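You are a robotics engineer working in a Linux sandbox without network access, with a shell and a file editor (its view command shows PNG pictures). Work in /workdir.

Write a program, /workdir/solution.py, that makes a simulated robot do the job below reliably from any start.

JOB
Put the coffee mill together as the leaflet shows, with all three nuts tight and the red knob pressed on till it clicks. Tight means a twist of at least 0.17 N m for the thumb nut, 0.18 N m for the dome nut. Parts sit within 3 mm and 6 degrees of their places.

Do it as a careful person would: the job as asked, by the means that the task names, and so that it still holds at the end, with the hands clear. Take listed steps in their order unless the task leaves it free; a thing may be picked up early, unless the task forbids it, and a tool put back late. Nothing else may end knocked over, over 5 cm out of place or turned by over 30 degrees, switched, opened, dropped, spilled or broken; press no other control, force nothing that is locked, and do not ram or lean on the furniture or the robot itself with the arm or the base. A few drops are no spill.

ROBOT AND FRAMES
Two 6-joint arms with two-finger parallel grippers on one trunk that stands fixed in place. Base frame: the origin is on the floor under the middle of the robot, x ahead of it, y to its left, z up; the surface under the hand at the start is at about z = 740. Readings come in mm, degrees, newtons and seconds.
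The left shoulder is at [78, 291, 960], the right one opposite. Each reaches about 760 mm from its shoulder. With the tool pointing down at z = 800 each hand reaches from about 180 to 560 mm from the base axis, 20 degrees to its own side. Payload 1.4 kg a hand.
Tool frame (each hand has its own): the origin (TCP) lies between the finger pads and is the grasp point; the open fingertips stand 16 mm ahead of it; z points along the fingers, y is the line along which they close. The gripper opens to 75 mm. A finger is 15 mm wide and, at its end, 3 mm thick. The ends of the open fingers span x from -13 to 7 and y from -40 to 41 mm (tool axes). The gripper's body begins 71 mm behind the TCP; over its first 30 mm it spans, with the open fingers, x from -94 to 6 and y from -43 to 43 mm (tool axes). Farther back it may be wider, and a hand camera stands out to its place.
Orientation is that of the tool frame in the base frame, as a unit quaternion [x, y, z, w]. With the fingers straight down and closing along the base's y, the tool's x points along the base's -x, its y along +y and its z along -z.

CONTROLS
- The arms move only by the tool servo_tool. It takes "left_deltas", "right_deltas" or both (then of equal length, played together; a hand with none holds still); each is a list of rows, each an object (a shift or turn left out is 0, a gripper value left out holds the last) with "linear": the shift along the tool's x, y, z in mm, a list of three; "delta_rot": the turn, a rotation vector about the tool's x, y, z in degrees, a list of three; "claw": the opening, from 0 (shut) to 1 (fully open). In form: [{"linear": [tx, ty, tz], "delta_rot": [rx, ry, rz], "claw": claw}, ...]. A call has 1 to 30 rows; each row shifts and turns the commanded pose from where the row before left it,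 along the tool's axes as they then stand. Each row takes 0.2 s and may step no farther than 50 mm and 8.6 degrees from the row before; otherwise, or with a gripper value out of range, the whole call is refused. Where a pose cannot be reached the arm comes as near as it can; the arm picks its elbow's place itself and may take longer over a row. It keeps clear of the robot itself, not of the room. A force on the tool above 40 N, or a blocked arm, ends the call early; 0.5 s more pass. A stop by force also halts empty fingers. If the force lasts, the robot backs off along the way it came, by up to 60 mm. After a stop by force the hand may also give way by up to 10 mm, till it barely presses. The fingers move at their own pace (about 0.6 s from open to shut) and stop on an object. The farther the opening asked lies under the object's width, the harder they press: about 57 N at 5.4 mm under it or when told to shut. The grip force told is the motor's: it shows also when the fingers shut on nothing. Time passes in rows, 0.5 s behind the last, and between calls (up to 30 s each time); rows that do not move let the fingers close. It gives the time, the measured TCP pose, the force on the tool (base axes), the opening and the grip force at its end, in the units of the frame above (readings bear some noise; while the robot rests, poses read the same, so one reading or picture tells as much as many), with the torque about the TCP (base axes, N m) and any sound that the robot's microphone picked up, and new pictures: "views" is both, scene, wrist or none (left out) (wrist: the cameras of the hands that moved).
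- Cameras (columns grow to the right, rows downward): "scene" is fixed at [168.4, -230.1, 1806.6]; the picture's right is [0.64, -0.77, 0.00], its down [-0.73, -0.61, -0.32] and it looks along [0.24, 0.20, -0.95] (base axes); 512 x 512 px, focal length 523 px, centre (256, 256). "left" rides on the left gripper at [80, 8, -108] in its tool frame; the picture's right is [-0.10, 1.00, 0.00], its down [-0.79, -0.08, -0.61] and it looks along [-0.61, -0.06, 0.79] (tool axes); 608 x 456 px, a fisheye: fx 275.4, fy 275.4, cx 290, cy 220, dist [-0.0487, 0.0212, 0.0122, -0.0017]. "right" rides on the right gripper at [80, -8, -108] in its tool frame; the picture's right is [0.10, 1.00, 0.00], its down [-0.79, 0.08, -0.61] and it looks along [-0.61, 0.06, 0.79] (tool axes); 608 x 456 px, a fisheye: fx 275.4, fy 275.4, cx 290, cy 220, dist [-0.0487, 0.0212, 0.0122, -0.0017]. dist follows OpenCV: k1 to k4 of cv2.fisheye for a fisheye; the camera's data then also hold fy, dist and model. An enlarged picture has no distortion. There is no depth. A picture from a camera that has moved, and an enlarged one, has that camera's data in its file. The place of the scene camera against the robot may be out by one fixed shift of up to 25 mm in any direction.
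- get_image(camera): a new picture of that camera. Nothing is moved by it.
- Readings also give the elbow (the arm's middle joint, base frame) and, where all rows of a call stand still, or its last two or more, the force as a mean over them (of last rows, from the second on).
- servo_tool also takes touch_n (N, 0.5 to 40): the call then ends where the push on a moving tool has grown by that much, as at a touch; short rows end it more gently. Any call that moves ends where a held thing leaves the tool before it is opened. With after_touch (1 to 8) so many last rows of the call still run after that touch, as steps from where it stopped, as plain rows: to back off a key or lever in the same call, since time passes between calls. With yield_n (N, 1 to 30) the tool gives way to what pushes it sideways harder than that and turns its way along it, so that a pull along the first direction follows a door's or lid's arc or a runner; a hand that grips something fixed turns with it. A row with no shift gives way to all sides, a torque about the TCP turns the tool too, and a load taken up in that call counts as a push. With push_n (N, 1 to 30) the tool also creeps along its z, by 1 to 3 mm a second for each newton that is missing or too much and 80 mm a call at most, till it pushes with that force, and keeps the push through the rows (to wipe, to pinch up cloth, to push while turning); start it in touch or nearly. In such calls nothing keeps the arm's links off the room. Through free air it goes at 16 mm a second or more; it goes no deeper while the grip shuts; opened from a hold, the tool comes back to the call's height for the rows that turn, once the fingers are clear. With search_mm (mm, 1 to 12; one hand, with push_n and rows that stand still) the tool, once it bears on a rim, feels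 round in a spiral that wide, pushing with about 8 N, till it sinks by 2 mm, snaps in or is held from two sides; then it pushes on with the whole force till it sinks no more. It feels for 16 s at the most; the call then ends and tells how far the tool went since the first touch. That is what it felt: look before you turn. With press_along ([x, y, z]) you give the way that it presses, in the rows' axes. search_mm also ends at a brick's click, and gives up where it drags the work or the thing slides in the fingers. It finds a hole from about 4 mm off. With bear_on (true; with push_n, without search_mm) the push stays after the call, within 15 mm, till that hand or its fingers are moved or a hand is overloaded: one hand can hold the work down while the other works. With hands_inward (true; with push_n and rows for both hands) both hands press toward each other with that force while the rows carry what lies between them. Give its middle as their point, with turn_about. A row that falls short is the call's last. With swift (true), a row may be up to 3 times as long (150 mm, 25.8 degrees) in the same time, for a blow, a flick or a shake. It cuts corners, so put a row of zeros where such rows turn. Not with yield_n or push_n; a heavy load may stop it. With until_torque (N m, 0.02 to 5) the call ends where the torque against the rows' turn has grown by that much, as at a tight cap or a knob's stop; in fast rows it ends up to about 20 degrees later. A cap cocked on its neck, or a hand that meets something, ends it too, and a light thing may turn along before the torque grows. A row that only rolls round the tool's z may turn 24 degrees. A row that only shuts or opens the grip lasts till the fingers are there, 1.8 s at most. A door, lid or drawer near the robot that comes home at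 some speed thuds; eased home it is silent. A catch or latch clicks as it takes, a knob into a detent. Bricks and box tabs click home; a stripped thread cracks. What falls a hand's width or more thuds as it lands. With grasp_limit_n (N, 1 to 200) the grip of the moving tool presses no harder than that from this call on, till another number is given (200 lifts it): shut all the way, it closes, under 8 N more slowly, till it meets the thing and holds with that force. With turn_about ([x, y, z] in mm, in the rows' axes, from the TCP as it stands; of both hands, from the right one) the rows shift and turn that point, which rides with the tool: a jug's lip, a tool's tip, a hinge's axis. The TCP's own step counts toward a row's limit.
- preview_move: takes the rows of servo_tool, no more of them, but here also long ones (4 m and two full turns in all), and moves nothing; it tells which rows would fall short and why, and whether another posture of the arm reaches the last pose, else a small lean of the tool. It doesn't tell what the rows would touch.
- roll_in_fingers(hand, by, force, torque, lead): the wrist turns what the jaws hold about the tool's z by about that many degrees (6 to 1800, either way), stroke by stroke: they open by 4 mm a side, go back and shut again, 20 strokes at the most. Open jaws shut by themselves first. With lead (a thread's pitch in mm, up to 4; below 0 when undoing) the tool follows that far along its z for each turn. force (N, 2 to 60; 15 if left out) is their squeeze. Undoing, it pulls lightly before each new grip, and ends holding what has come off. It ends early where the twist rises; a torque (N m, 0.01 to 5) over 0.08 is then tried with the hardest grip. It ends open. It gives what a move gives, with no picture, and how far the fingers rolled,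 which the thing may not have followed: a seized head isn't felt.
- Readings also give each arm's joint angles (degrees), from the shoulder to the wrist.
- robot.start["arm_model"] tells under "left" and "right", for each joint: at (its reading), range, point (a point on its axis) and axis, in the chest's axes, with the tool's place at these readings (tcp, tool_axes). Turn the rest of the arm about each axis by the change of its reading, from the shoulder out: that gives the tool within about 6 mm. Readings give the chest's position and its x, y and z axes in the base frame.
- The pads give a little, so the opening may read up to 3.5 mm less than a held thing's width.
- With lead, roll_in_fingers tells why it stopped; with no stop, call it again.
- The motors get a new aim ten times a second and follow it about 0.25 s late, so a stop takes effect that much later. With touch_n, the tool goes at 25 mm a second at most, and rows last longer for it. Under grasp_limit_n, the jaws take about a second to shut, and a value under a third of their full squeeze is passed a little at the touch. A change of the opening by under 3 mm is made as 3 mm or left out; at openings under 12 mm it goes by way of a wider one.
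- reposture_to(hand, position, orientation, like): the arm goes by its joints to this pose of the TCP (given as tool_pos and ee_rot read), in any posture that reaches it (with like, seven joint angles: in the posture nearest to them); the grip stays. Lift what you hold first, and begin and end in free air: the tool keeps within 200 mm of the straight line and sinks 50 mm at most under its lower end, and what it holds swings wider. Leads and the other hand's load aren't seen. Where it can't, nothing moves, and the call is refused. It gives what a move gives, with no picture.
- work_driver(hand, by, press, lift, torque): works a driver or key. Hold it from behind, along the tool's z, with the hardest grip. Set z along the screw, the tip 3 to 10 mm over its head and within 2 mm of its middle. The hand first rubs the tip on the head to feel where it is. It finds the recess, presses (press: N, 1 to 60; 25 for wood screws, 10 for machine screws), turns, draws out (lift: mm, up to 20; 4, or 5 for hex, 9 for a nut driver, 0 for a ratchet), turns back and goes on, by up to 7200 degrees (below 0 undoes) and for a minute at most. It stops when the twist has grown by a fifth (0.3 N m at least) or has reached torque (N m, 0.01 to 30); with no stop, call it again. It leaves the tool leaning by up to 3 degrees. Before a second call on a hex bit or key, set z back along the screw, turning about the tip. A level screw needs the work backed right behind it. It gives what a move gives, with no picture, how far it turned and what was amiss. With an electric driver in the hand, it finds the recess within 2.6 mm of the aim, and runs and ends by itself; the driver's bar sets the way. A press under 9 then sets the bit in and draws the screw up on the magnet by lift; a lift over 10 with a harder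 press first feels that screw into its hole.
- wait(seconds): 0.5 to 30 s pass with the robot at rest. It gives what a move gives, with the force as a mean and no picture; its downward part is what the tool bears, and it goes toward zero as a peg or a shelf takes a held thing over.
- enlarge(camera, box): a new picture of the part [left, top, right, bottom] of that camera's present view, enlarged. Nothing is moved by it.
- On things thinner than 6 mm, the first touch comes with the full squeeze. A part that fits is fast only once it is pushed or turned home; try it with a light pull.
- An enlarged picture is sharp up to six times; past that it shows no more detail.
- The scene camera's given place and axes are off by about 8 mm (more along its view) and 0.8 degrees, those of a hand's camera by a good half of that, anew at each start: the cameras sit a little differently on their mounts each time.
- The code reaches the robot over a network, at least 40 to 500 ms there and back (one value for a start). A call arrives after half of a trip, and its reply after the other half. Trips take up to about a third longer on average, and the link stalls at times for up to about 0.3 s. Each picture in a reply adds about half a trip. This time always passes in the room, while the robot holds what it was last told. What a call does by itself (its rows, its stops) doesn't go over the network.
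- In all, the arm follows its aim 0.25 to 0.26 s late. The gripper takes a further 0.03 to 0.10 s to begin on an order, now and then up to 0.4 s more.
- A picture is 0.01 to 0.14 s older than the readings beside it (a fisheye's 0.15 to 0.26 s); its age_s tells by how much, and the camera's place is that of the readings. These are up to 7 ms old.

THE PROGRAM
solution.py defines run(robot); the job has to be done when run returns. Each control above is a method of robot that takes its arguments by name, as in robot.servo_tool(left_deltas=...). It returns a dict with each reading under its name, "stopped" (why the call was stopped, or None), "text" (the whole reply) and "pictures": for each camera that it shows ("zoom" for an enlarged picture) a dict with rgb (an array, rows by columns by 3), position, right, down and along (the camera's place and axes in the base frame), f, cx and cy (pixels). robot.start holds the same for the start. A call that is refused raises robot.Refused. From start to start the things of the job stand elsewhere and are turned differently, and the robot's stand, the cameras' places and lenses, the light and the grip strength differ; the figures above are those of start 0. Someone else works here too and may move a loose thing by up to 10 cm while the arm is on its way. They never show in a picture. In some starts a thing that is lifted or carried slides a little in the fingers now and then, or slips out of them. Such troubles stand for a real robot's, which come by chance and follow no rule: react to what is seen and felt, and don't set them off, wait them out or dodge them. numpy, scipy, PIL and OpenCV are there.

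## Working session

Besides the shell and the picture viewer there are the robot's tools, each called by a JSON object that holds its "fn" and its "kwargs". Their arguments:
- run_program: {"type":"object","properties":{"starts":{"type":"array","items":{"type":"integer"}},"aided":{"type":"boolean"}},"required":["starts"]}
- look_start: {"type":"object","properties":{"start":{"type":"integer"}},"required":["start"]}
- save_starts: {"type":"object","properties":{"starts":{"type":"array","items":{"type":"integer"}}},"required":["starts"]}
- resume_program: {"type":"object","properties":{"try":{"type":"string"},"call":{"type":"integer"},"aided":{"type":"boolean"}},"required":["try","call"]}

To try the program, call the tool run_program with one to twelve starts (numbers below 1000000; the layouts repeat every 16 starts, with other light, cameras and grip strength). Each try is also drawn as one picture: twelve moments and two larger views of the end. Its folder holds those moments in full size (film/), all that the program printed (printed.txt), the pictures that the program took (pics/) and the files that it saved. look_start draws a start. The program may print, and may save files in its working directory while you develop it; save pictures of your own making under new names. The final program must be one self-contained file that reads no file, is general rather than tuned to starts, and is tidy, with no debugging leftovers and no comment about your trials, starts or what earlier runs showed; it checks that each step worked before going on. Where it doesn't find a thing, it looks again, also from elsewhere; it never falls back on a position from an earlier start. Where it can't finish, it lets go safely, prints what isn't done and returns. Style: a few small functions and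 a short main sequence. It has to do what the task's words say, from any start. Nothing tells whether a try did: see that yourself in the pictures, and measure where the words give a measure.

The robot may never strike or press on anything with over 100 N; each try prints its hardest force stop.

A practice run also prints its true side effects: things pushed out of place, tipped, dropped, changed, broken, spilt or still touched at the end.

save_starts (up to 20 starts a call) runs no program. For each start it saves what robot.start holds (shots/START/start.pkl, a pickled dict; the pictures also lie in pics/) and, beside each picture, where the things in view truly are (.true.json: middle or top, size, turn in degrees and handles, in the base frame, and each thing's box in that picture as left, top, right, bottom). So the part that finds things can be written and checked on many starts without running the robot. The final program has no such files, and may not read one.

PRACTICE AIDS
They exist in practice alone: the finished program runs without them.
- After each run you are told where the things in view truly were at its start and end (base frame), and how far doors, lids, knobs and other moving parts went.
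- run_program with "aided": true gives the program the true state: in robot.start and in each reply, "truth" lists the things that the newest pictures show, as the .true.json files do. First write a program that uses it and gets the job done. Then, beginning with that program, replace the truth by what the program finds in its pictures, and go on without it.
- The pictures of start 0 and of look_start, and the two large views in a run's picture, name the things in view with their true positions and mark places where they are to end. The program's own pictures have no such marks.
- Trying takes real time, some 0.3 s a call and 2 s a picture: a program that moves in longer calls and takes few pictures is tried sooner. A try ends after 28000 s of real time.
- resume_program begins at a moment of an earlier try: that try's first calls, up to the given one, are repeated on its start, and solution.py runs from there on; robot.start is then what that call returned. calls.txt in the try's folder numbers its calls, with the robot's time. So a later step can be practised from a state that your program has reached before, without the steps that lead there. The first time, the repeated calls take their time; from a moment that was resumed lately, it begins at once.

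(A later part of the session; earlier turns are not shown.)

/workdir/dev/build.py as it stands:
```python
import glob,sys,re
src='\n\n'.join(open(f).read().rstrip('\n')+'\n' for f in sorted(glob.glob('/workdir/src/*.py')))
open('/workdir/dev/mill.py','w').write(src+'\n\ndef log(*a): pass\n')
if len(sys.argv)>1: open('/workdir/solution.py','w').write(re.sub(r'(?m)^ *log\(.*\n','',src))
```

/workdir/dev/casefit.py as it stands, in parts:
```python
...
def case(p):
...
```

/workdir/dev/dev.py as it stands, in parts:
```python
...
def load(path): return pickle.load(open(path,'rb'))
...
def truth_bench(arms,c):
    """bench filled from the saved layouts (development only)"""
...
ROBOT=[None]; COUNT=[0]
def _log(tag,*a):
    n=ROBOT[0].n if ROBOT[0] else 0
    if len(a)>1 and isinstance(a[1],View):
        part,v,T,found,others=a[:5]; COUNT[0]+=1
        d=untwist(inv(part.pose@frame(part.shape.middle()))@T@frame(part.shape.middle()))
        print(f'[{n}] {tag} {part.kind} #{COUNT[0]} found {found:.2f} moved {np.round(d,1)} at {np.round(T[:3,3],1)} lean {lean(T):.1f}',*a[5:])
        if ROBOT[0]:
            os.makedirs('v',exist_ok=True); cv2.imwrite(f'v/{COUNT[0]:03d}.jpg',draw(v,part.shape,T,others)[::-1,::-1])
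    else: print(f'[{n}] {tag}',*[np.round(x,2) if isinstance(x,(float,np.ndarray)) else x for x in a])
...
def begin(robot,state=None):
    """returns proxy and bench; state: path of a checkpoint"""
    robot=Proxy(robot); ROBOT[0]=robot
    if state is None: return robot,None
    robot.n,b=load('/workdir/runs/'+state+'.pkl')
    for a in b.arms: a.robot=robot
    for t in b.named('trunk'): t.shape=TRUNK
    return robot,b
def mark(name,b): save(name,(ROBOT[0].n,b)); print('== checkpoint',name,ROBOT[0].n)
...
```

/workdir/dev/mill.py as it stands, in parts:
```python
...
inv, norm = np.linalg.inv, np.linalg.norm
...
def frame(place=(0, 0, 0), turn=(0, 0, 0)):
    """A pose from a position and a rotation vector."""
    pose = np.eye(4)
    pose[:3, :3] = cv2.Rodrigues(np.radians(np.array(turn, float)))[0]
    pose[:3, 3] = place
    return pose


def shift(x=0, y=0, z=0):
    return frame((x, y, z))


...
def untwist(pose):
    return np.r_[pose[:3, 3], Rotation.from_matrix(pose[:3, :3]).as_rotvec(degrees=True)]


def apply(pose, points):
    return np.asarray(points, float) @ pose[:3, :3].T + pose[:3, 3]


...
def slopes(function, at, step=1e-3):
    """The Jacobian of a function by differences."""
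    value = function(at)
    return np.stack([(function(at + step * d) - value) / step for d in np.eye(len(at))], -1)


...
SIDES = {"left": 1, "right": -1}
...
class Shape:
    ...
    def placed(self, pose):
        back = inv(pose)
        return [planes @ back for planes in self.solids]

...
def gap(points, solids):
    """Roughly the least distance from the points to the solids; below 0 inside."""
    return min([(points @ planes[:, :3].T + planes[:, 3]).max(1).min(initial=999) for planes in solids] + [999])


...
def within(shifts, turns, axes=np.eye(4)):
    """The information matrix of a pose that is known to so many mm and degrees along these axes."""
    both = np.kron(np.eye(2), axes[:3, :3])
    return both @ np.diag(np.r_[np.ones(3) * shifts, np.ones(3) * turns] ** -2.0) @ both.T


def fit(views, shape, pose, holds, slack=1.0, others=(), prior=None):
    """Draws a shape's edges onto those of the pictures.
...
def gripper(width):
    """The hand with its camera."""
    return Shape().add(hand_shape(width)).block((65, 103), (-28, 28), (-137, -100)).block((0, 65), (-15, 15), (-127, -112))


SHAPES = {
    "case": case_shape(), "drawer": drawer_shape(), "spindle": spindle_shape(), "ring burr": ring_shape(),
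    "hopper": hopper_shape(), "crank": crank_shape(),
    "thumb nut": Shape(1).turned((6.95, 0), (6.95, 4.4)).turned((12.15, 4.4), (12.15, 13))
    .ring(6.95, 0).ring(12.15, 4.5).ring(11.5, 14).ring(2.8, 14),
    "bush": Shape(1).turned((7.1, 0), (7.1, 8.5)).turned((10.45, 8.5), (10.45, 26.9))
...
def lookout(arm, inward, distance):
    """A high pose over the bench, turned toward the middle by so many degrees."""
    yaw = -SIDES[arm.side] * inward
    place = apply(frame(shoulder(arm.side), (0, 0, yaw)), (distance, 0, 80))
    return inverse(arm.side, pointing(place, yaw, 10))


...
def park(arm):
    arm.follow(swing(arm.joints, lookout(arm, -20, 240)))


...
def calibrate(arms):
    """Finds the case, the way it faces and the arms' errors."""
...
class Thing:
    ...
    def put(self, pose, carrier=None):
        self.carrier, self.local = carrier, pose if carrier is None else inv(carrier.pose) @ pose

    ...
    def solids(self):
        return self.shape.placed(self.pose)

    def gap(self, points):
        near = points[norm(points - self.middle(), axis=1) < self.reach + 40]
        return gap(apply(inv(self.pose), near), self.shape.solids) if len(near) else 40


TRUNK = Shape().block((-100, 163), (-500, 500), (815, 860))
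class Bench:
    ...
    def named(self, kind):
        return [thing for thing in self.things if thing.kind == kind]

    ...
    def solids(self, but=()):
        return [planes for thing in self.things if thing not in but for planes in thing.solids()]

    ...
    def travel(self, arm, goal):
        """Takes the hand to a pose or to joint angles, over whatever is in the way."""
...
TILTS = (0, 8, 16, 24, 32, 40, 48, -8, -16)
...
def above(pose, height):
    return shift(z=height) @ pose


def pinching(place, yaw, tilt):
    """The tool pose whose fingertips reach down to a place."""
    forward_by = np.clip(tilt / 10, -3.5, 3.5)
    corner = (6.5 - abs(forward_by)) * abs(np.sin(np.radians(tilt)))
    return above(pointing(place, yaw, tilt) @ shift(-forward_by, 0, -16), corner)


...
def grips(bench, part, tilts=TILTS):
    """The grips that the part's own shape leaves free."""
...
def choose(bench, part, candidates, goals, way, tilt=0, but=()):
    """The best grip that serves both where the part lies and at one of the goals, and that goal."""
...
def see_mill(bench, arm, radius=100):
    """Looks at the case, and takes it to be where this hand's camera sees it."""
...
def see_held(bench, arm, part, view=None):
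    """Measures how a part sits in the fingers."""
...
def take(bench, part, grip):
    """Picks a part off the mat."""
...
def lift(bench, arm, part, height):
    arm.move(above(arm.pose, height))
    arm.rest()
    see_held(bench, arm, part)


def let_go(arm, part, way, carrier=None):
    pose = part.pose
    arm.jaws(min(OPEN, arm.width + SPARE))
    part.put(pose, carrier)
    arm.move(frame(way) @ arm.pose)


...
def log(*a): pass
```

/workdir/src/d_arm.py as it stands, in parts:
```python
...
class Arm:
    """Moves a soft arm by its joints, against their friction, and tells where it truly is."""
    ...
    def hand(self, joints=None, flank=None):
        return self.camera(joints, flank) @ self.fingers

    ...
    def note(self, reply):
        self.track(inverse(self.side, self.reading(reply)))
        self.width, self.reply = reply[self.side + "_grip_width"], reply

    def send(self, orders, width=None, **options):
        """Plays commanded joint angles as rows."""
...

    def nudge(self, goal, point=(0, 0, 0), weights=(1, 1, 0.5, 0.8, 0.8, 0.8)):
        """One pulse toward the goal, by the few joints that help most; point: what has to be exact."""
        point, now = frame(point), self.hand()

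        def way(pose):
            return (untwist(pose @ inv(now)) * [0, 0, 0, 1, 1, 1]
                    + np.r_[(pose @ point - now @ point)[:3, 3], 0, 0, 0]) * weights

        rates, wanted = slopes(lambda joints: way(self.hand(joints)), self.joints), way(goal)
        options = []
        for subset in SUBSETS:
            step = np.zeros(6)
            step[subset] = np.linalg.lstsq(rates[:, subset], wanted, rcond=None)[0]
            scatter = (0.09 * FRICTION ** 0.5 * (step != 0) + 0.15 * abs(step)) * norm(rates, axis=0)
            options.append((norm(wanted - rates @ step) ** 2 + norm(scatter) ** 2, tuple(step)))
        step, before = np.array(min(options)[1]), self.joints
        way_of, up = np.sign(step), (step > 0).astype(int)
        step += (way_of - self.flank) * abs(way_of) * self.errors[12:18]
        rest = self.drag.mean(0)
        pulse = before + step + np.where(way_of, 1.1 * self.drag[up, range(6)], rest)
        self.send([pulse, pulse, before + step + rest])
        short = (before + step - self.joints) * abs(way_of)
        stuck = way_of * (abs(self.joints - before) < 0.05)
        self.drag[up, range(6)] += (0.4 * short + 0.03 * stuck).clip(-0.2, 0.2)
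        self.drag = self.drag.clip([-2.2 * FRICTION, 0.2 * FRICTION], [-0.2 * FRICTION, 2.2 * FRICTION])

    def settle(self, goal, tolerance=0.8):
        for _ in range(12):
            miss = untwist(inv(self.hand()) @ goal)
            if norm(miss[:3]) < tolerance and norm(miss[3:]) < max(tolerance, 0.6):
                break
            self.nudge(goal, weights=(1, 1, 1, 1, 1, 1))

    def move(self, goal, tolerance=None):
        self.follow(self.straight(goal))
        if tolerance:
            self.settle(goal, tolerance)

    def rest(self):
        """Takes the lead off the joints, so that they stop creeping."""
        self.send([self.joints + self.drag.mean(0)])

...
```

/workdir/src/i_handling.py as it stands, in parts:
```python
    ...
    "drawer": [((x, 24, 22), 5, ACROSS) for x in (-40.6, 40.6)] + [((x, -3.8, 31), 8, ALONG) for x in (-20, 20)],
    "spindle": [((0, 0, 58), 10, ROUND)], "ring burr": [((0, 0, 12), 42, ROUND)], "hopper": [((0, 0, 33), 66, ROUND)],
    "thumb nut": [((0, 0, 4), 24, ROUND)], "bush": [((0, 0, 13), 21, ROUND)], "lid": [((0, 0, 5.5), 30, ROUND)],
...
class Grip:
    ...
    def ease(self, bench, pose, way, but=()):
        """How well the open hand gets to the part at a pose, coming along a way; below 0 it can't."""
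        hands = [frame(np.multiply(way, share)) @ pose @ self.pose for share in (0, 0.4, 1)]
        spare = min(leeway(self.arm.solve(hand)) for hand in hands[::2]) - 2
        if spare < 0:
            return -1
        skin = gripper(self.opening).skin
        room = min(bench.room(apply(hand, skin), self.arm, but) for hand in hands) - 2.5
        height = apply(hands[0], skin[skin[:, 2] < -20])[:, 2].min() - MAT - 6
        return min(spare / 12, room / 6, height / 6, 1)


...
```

View /workdir/runs/018_start2/film.png

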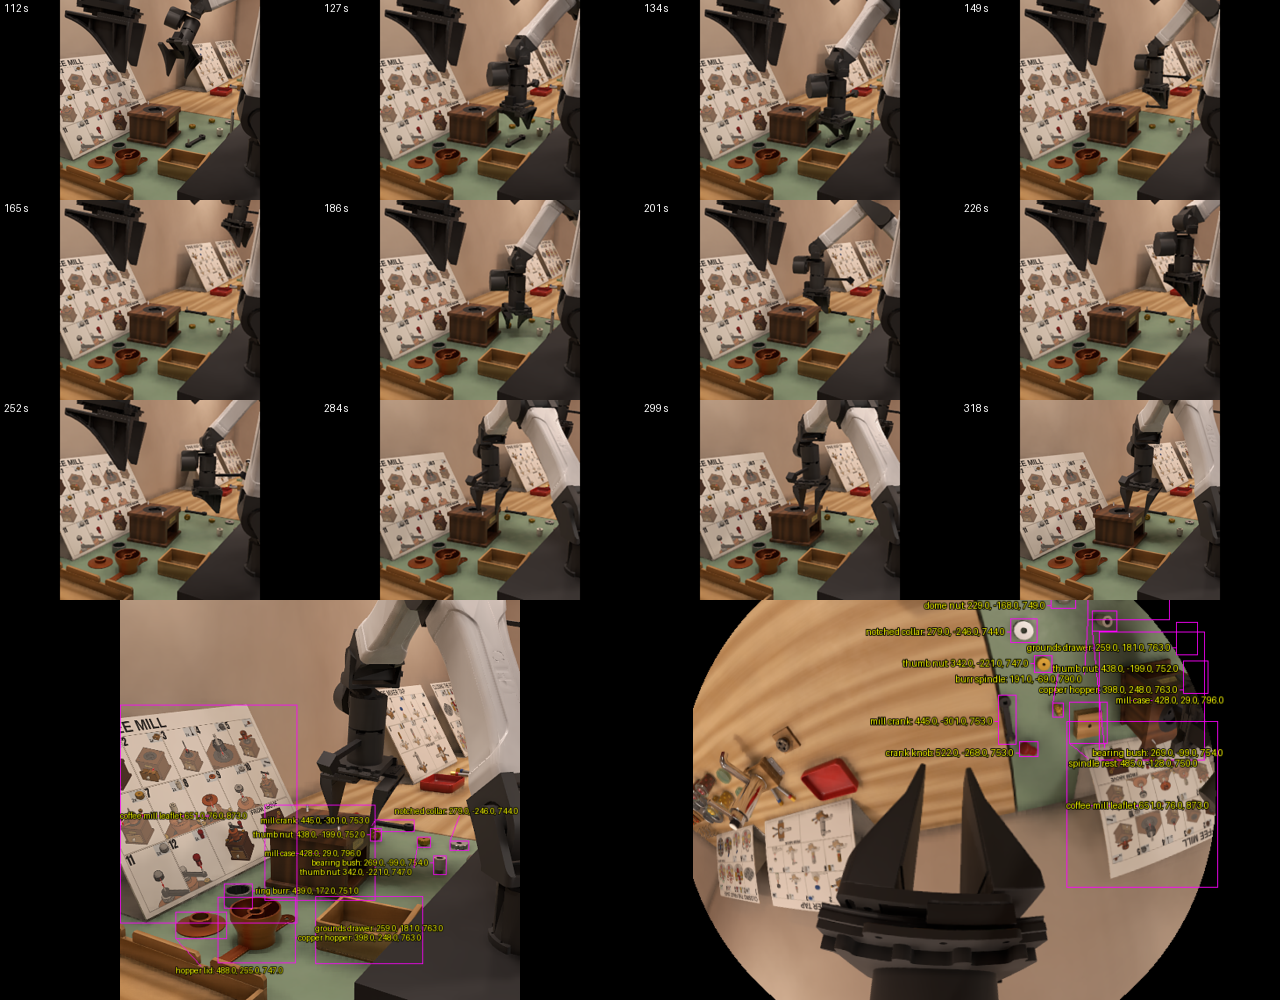

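```bash
cd /workdir; cat > solution.py <<'EOF'
import sys; sys.path.insert(0,'/workdir/dev')
from dev import *
import json
def run(robot):
    p=robot.start['pictures']['zoom']; print(robot.start.get('clock'),p['position'],p['along'])
    d=json.load(open('/workdir/runs/017_start2/pics/144_zoom.json')); print(d)
    cv2.imwrite('now.jpg',p['rgb'][::-1,::-1,::-1])
EOF
```

```text
(no output)
```

{"fn": "resume_program", "kwargs": {"try": "017_start2", "call": 112}}

```text
start 2: the program ran to its end; ended at 233 s after 0 calls; force stops 0; side effects: none; picture: runs/020_start2/film.png
truly, at the start (base frame, mm): mill case middle [454.0, 24.0, 796.0], turned -83.0 degrees; grounds drawer middle [259.0, 181.0, 763.0], turned -85.0 degrees; burr spindle middle [220.0, -63.0, 797.0], turned -16.0 degrees; ring burr middle [489.0, 172.0, 751.0], turned 156.0 degrees; copper hopper middle [398.0, 248.0, 763.0], turned -92.0 degrees; bearing bush middle [269.0, -99.0, 754.0], turned -97.0 degrees; hopper lid middle [488.0, 255.0, 747.0], turned -88.0 degrees; notched collar middle [279.0, -246.0, 744.0], turned -56.0 degrees; mill crank middle [319.0, -8.0, 753.0], turned 81.0 degrees; thumb nut middle [381.0, -122.0, 747.0], turned 22.0 degrees; thumb nut middle [342.0, -221.0, 747.0], turned -153.0 degrees; dome nut middle [229.0, -168.0, 749.0], turned 111.0 degrees; crank knob middle [522.0, -268.0, 753.0], turned 50.0 degrees; spindle rest middle [485.0, -128.0, 750.0], turned 90.0 degrees; coffee mill leaflet middle [651.0, 76.0, 873.0], turned -91.0 degrees; dark bar middle [252.0, 485.0, 748.0], turned -90.0 degrees
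truly, at the end (base frame, mm): mill case middle [454.0, 24.0, 796.0], turned -83.0 degrees; grounds drawer middle [259.0, 181.0, 763.0], turned -85.0 degrees; burr spindle middle [220.0, -63.0, 797.0], turned -16.0 degrees; ring burr middle [489.0, 172.0, 751.0], turned 156.0 degrees; copper hopper middle [398.0, 248.0, 763.0], turned -92.0 degrees; bearing bush middle [269.0, -99.0, 754.0], turned -97.0 degrees; hopper lid middle [488.0, 255.0, 747.0], turned -88.0 degrees; notched collar middle [279.0, -246.0, 744.0], turned -56.0 degrees; mill crank middle [443.0, -300.0, 753.0], turned 0.0 degrees; thumb nut middle [440.0, -199.0, 747.0], turned -87.0 degrees; thumb nut middle [342.0, -221.0, 747.0], turned -153.0 degrees; dome nut middle [229.0, -168.0, 749.0], turned 111.0 degrees; crank knob middle [522.0, -268.0, 753.0], turned 50.0 degrees; spindle rest middle [485.0, -128.0, 750.0], turned 90.0 degrees; dark bar middle [252.0, 485.0, 748.0], turned -90.0 degrees; dark bar middle [202.0, 485.0, 748.0], turned -90.0 degrees
truly, parts that move: blue mailer right inner wall turns from 90 (shut) to 0 (open) degrees: -0 at the start, -0 to -0 on the way, -0 at the end
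232.4 [135.6 -48.7 921.8] [ 0.63 -0.07 -0.78]
{'position': [135.6, -47.9, 921.8], 'right': [0.1181, 0.9929, 0.008], 'down': [0.7698, -0.0967, 0.6309], 'along': [0.6272, -0.0683, -0.7759], 'f': 546.5, 'cx': 309.7, 'cy': 371.5, 'age_s': 0.247}
```

{"fn": "resume_program", "kwargs": {"try": "017_start2", "call": 128}}

```text
start 2: the program ran to its end; ended at 260 s after 0 calls; force stops 0; side effects: none; picture: runs/021_start2/film.png
truly, at the start (base frame, mm): mill case middle [454.0, 24.0, 796.0], turned -83.0 degrees; grounds drawer middle [259.0, 181.0, 763.0], turned -85.0 degrees; burr spindle middle [220.0, -63.0, 797.0], turned -16.0 degrees; ring burr middle [489.0, 172.0, 751.0], turned 156.0 degrees; copper hopper middle [398.0, 248.0, 763.0], turned -92.0 degrees; bearing bush middle [269.0, -99.0, 754.0], turned -97.0 degrees; hopper lid middle [488.0, 255.0, 747.0], turned -88.0 degrees; notched collar middle [279.0, -246.0, 744.0], turned -56.0 degrees; mill crank middle [319.0, -8.0, 753.0], turned 81.0 degrees; thumb nut middle [381.0, -122.0, 747.0], turned 22.0 degrees; thumb nut middle [342.0, -221.0, 747.0], turned -153.0 degrees; dome nut middle [229.0, -168.0, 749.0], turned 111.0 degrees; crank knob middle [522.0, -268.0, 753.0], turned 50.0 degrees; spindle rest middle [485.0, -128.0, 750.0], turned 90.0 degrees; coffee mill leaflet middle [651.0, 76.0, 873.0], turned -91.0 degrees; dark bar middle [252.0, 485.0, 748.0], turned -90.0 degrees
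truly, at the end (base frame, mm): mill case middle [454.0, 24.0, 796.0], turned -83.0 degrees; grounds drawer middle [259.0, 181.0, 763.0], turned -85.0 degrees; burr spindle middle [300.0, -161.0, 797.0], turned 30.0 degrees; ring burr middle [489.0, 172.0, 751.0], turned 156.0 degrees; copper hopper middle [398.0, 248.0, 763.0], turned -92.0 degrees; bearing bush middle [269.0, -99.0, 754.0], turned -97.0 degrees; hopper lid middle [488.0, 255.0, 747.0], turned -88.0 degrees; notched collar middle [279.0, -246.0, 744.0], turned -56.0 degrees; mill crank middle [443.0, -300.0, 753.0], turned 0.0 degrees; thumb nut middle [440.0, -199.0, 747.0], turned -87.0 degrees; thumb nut middle [342.0, -221.0, 747.0], turned -153.0 degrees; dome nut middle [229.0, -168.0, 749.0], turned 111.0 degrees; crank knob middle [522.0, -268.0, 753.0], turned 50.0 degrees; spindle rest middle [485.0, -128.0, 750.0], turned 90.0 degrees; dark bar middle [252.0, 485.0, 748.0], turned -90.0 degrees; dark bar middle [202.0, 485.0, 748.0], turned -90.0 degrees
259.2 [ 235.3 -207.4  987.4] [ 0.5   0.38 -0.78]
{'position': [135.6, -47.9, 921.8], 'right': [0.1181, 0.9929, 0.008], 'down': [0.7698, -0.0967, 0.6309], 'along': [0.6272, -0.0683, -0.7759], 'f': 546.5, 'cx': 309.7, 'cy': 371.5, 'age_s': 0.247}
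```

```bash
cd /workdir
cat > src/j_fitting.py <<'EOF'
# ---------------------------------------------------------------- fitting the parts

def aim(bench, arm, part, seat, height, tolerance=0.5, keyed=False):
    """Brings a held part right over its seat, by pictures that show them both."""
    for _ in range(6):
        arm.rest()
        see_held(bench, arm, part, see_mill(bench, arm, 75))
        goal = above(bench.case.pose @ seat, height)
        miss = untwist(inv(goal) @ part.pose)
        log("aim", miss)
        if norm(miss[:2]) < tolerance and abs(miss[2]) < 1.5 and norm(miss[3:5]) < 1.2 and (abs(miss[5]) < 1 or not keyed):
            break
        arm.settle(goal @ inv(part.local), tolerance, part.local[:3, 3], (1, 1, 0.4, 0.5, 0.5, 0.6 if keyed else 0.05))


def lower(bench, arm, part, seat, height):
    goal = above(bench.case.pose @ seat, height)
    arm.move(goal @ inv(part.local))
    miss = untwist(inv(goal) @ part.pose)
    log("lower", miss, arm.reply[arm.side + "_contact_force"], arm.width)
    return miss


def see_mounted(bench, arm, part):
    view = see_mill(bench, arm, 85)
    others = bench.solids([part])
    pose, found, _ = fit([view], part.shape, part.pose, within(3, 3), 2, others)
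    log("mounted", part, view, pose, found, others, untwist(inv(bench.case.pose) @ pose))
    part.put(pose, bench.case)


def mount(bench, part, seats, stages, keyed=False):
    clear = stages[0] + 12
    goals = [bench.case.pose @ seat for seat in seats]
    grip, goal = choose(bench, part, grips(bench, part), goals, (0, 0, clear), but=[bench.case] * 0)
    log("plan", part.kind, grip and (grip.arm.side, grip.tilt))
    arm, seat = grip.arm, inv(bench.case.pose) @ goal
    take(bench, part, grip)
    lift(bench, arm, part, 25)
    bench.travel(arm, above(goal @ inv(part.local), clear))
    for height in stages:
        aim(bench, arm, part, seat, height + 5, 1.5, keyed)
        aim(bench, arm, part, seat, height + 1.5, 0.5, keyed)
    lower(bench, arm, part, seat, -3)
    return arm, seat
EOF
python - <<'EOF'
p='/workdir/src/d_arm.py'; s=open(p).read()
a=s.index("    def nudge("); b=s.index("        rates, wanted =")
s=s[:a]+'''    def way(self, pose, point, weights):
        """The weighted shift of a point of the hand and its turn, from here to a pose, in the room's axes."""
        now = self.pose
        return np.r_[apply(pose, point) - apply(now, point), untwist(pose @ inv(now))[3:]] * weights

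    def nudge(self, goal, point, weights):
        """One pulse toward the goal, by the few joints that help most."""
'''+s[b:]
s=s.replace("rates, wanted = slopes(lambda joints: way(self.hand(joints)), self.joints), way(goal)","rates = slopes(lambda joints: self.way(self.hand(joints), point, weights), self.joints)\n        wanted = self.way(goal, point, weights)")
a=s.index("    def settle("); b=s.index("    def move(")
s=s[:a]+'''    def settle(self, goal, tolerance, point=(0, 0, 0), weights=(1, 1, 1, 0.8, 0.8, 0.8)):
        """Nudges the hand till this point of it is where the goal has it."""
        for _ in range(12):
            if norm(self.way(goal, point, weights)) < tolerance:
                break
            self.nudge(goal, point, weights)

'''+s[b:]
s=s.replace('''        self.width, self.reply = reply[self.side + "_grip_width"], reply
''','''        self.width, self.reply = reply[self.side + "_grip_width"], reply
        log("joints", self)
''')
open(p,'w').write(s)
p='/workdir/dev/dev.py'; s=open(p).read()
s=s.replace("    if len(a)>1 and isinstance(a[1],View):","""    if tag=='joints':
        r=a[0].reply; sd=a[0].side
        if ROBOT[0]: open('joints.txt','a').write(' '.join('%.3f'%x for x in [n,r.get('clock',0),SIDES[sd],*a[0].joints,*a[0].order,*r[sd+'_contact_force'],*r[sd+'_ft_torque'],a[0].width])+'\\n')
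    elif len(a)>1 and isinstance(a[1],View):""")
open(p,'w').write(s)
EOF
cat > solution.py <<'EOF'
import sys; sys.path.insert(0,'/workdir/dev')
from dev import *
def done(b,arm,part,way=45):
    let_go(arm,part,(0,0,way),b.case); arm.rest(); see_mounted(b,arm,part); b.travel(arm,lookout(arm,-20,240))
def run(robot):
    robot,_=begin(robot); arms=[Arm(robot,s) for s in SIDES]
    for a in arms: park(a)
    c=calibrate(arms); b=truth_bench(arms,c); mark('s0',b)
    part=b.named('spindle')[0]
    arm,seat=mount(b,part,[frame((0,0,79),(0,0,y)) for y in range(0,360,90)],[11]); done(b,arm,part,60); mark('s1',b)
    part=b.named('ring burr')[0]
    arm,seat=mount(b,part,[frame((0,0,90),(0,0,y)) for y in (0,180)],[103,10],True); done(b,arm,part,95); mark('s2',b)
EOF
python - <<'EOF'
import sys; sys.path.insert(0,'/workdir/dev')
from dev import *
n,b=load('/workdir/runs/015_start2/state.pkl')
for t in b.named('trunk'): t.shape=TRUNK
sp=b.named('spindle')[0]; sp.put(b.case.pose@shift(z=79),b.case)
part=b.named('ring burr')[0]
g,goal=choose(b,part,grips(b,part),[b.case.pose@frame((0,0,90),(0,0,y)) for y in (0,180)],(0,0,115)); print(g and (g.arm.side,g.tilt))
for tilt in TILTS: print(tilt,gap(apply(shift(z=90)@pinching((0,0,12),0,tilt),gripper(56).skin),SHAPES['spindle'].placed(shift(z=79))))
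EOF
```

```text
None
0 -1.0327600000000114
8 -1.482601130317164
16 1.0142126724669382
24 4.775359603870138
32 9.424864558188395
40 14.9382051650893
48 15.005627757471103
-8 1.7250259818289333
-16 12.618592863161531
```

```bash
cd /workdir; sed -i 's/"ring burr": \[((0, 0, 12), 42/"ring burr": [((0, 0, 14.5), 42/; s/for hand in hands) - 2.5/for hand in hands) - 2/' src/i_handling.py; python - <<'EOF'
import sys; sys.path.insert(0,'/workdir/dev')
from dev import *
n,b=load('/workdir/runs/015_start2/state.pkl')
for t in b.named('trunk'): t.shape=TRUNK
sp=b.named('spindle')[0]; sp.put(b.case.pose@shift(z=79),b.case)
part=b.named('ring burr')[0]
g,goal=choose(b,part,grips(b,part),[b.case.pose@frame((0,0,90),(0,0,y)) for y in (0,180)],(0,0,115)); print(g and (g.arm.side,g.tilt))
EOF
```

```text
('left', 24)
```

{"fn": "run_program", "kwargs": {"starts": [6]}}

```text
start 6: the program crashed; ended at 35 s after 14 calls; force stops 0; side effects: none; picture: runs/022_start6/film.png
truly, at the start (base frame, mm): mill case middle [330.0, 90.0, 796.0], turned -104.0 degrees; grounds drawer middle [328.0, 274.0, 763.0], turned -69.0 degrees; burr spindle middle [503.0, -231.0, 797.0], turned 32.0 degrees; ring burr middle [408.0, -60.0, 751.0], turned -93.0 degrees; copper hopper middle [472.0, 231.0, 763.0], turned -85.0 degrees; bearing bush middle [558.0, 168.0, 754.0], turned 85.0 degrees; hopper lid middle [504.0, 74.0, 747.0], turned 141.0 degrees; notched collar middle [471.0, -142.0, 744.0], turned 8.0 degrees; mill crank middle [284.0, -114.0, 753.0], turned -110.0 degrees; thumb nut middle [398.0, -168.0, 747.0], turned 122.0 degrees; thumb nut middle [467.0, -46.0, 747.0], turned 175.0 degrees; dome nut middle [531.0, -172.0, 749.0], turned 138.0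 degrees; crank knob middle [426.0, -238.0, 753.0], turned -101.0 degrees; spindle rest middle [535.0, -78.0, 750.0], turned 90.0 degrees
truly, at the end (base frame, mm): mill case middle [330.0, 90.0, 796.0], turned -104.0 degrees; grounds drawer middle [328.0, 274.0, 763.0], turned -69.0 degrees; burr spindle middle [503.0, -231.0, 797.0], turned 32.0 degrees; ring burr middle [408.0, -60.0, 751.0], turned -93.0 degrees; copper hopper middle [472.0, 231.0, 763.0], turned -85.0 degrees; bearing bush middle [558.0, 168.0, 754.0], turned 85.0 degrees; hopper lid middle [504.0, 74.0, 747.0], turned 141.0 degrees; notched collar middle [471.0, -142.0, 744.0], turned 8.0 degrees; mill crank middle [284.0, -114.0, 753.0], turned -110.0 degrees; thumb nut middle [398.0, -168.0, 747.0], turned 122.0 degrees; thumb nut middle [467.0, -46.0, 747.0], turned 175.0 degrees; dome nut middle [531.0, -172.0, 749.0], turned 138.0 degrees; crank knob middle [426.0, -238.0, 753.0], turned -101.0 degrees; dark bar middle [302.0, 535.0, 748.0], turned -90.0 degrees; spindle rest middle [535.0, -78.0, 750.0], turned 90.0 degrees
Traceback (most recent call last):
  File "solution.py", line 8, in run
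    c=calibrate(arms); b=truth_bench(arms,c); mark('s0',b)
  File "/workdir/dev/mill.py", line 821, in calibrate
    sightings += case_views(arm, calibration)
                 ~~~~~~~~~~^^^^^^^^^^^^^^^^^^
  File "/workdir/dev/mill.py", line 804, in case_views
    arm.follow(swing(arm.joints, arm.solve(pose)))
    ~~~~~~~~~~^^^^^^^^^^^^^^^^^^^^^^^^^^^^^^^^^^^^
  File "/workdir/dev/mill.py", line 605, in follow
    self.send(orders + orders[-1:], **options)
    ~~~~~~~~~^^^^^^^^^^^^^^^^^^^^^^^^^^^^^^^^^
  File "/workdir/dev/mill.py", line 594, in send
    raise Failed(f"the {self.side} arm was held up: {reply['stopped'] or 'out of reach'}")
mill.Failed: the left arm was held up: out of reach
```

```bash
cd /workdir; ls; ls src dev runs | head -100; wc -l src/*.py
```

```text
dev
pics
runs
shots
solution.py
src
start0
dev:
__pycache__
armerr.py
build.py
cal.pkl
cal0.pkl
cal12.pkl
cal14.pkl
calfit.py
casefit.py
casefits.pkl
casefits2.pkl
dev.py
dimfit.py
kin.py
lay.py
leaf.png
leaf.py
lib0.py
m.png
m.py
mill.py
mosaic.png
parts.png
parts0.py
parts1.py
r.sh
rect.py
sh.py
sheet.py
sheet0.png
sheet1.png
side.py
t.py
t2.py
v.sh
vis0.py

runs:
001_start0
003_start0
004_start0
005_start12
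005_start2
005_start9
006_start0
006_start1
006_start8
007_start2
008_start0
009_start0
010_start0
011_start0
012_start0
013_start0
013_start12
013_start14
014_start12
014_start15
014_start5
014_start7
015_start2
016_start13
017_start2
018_start2
019_start2
020_start2
021_start2
022_start6

src:
a_geometry.py
b_vision.py
c_parts.py
d_arm.py
e_calibration.py
f_survey.py
g_bench.py
h_world.py
i_handling.py
j_fitting.py
  148 src/a_geometry.py
  252 src/b_vision.py
   92 src/c_parts.py
  179 src/d_arm.py
   55 src/e_calibration.py
   95 src/f_survey.py
  115 src/g_bench.py
   88 src/h_world.py
  155 src/i_handling.py
   45 src/j_fitting.py
 1224 total
```

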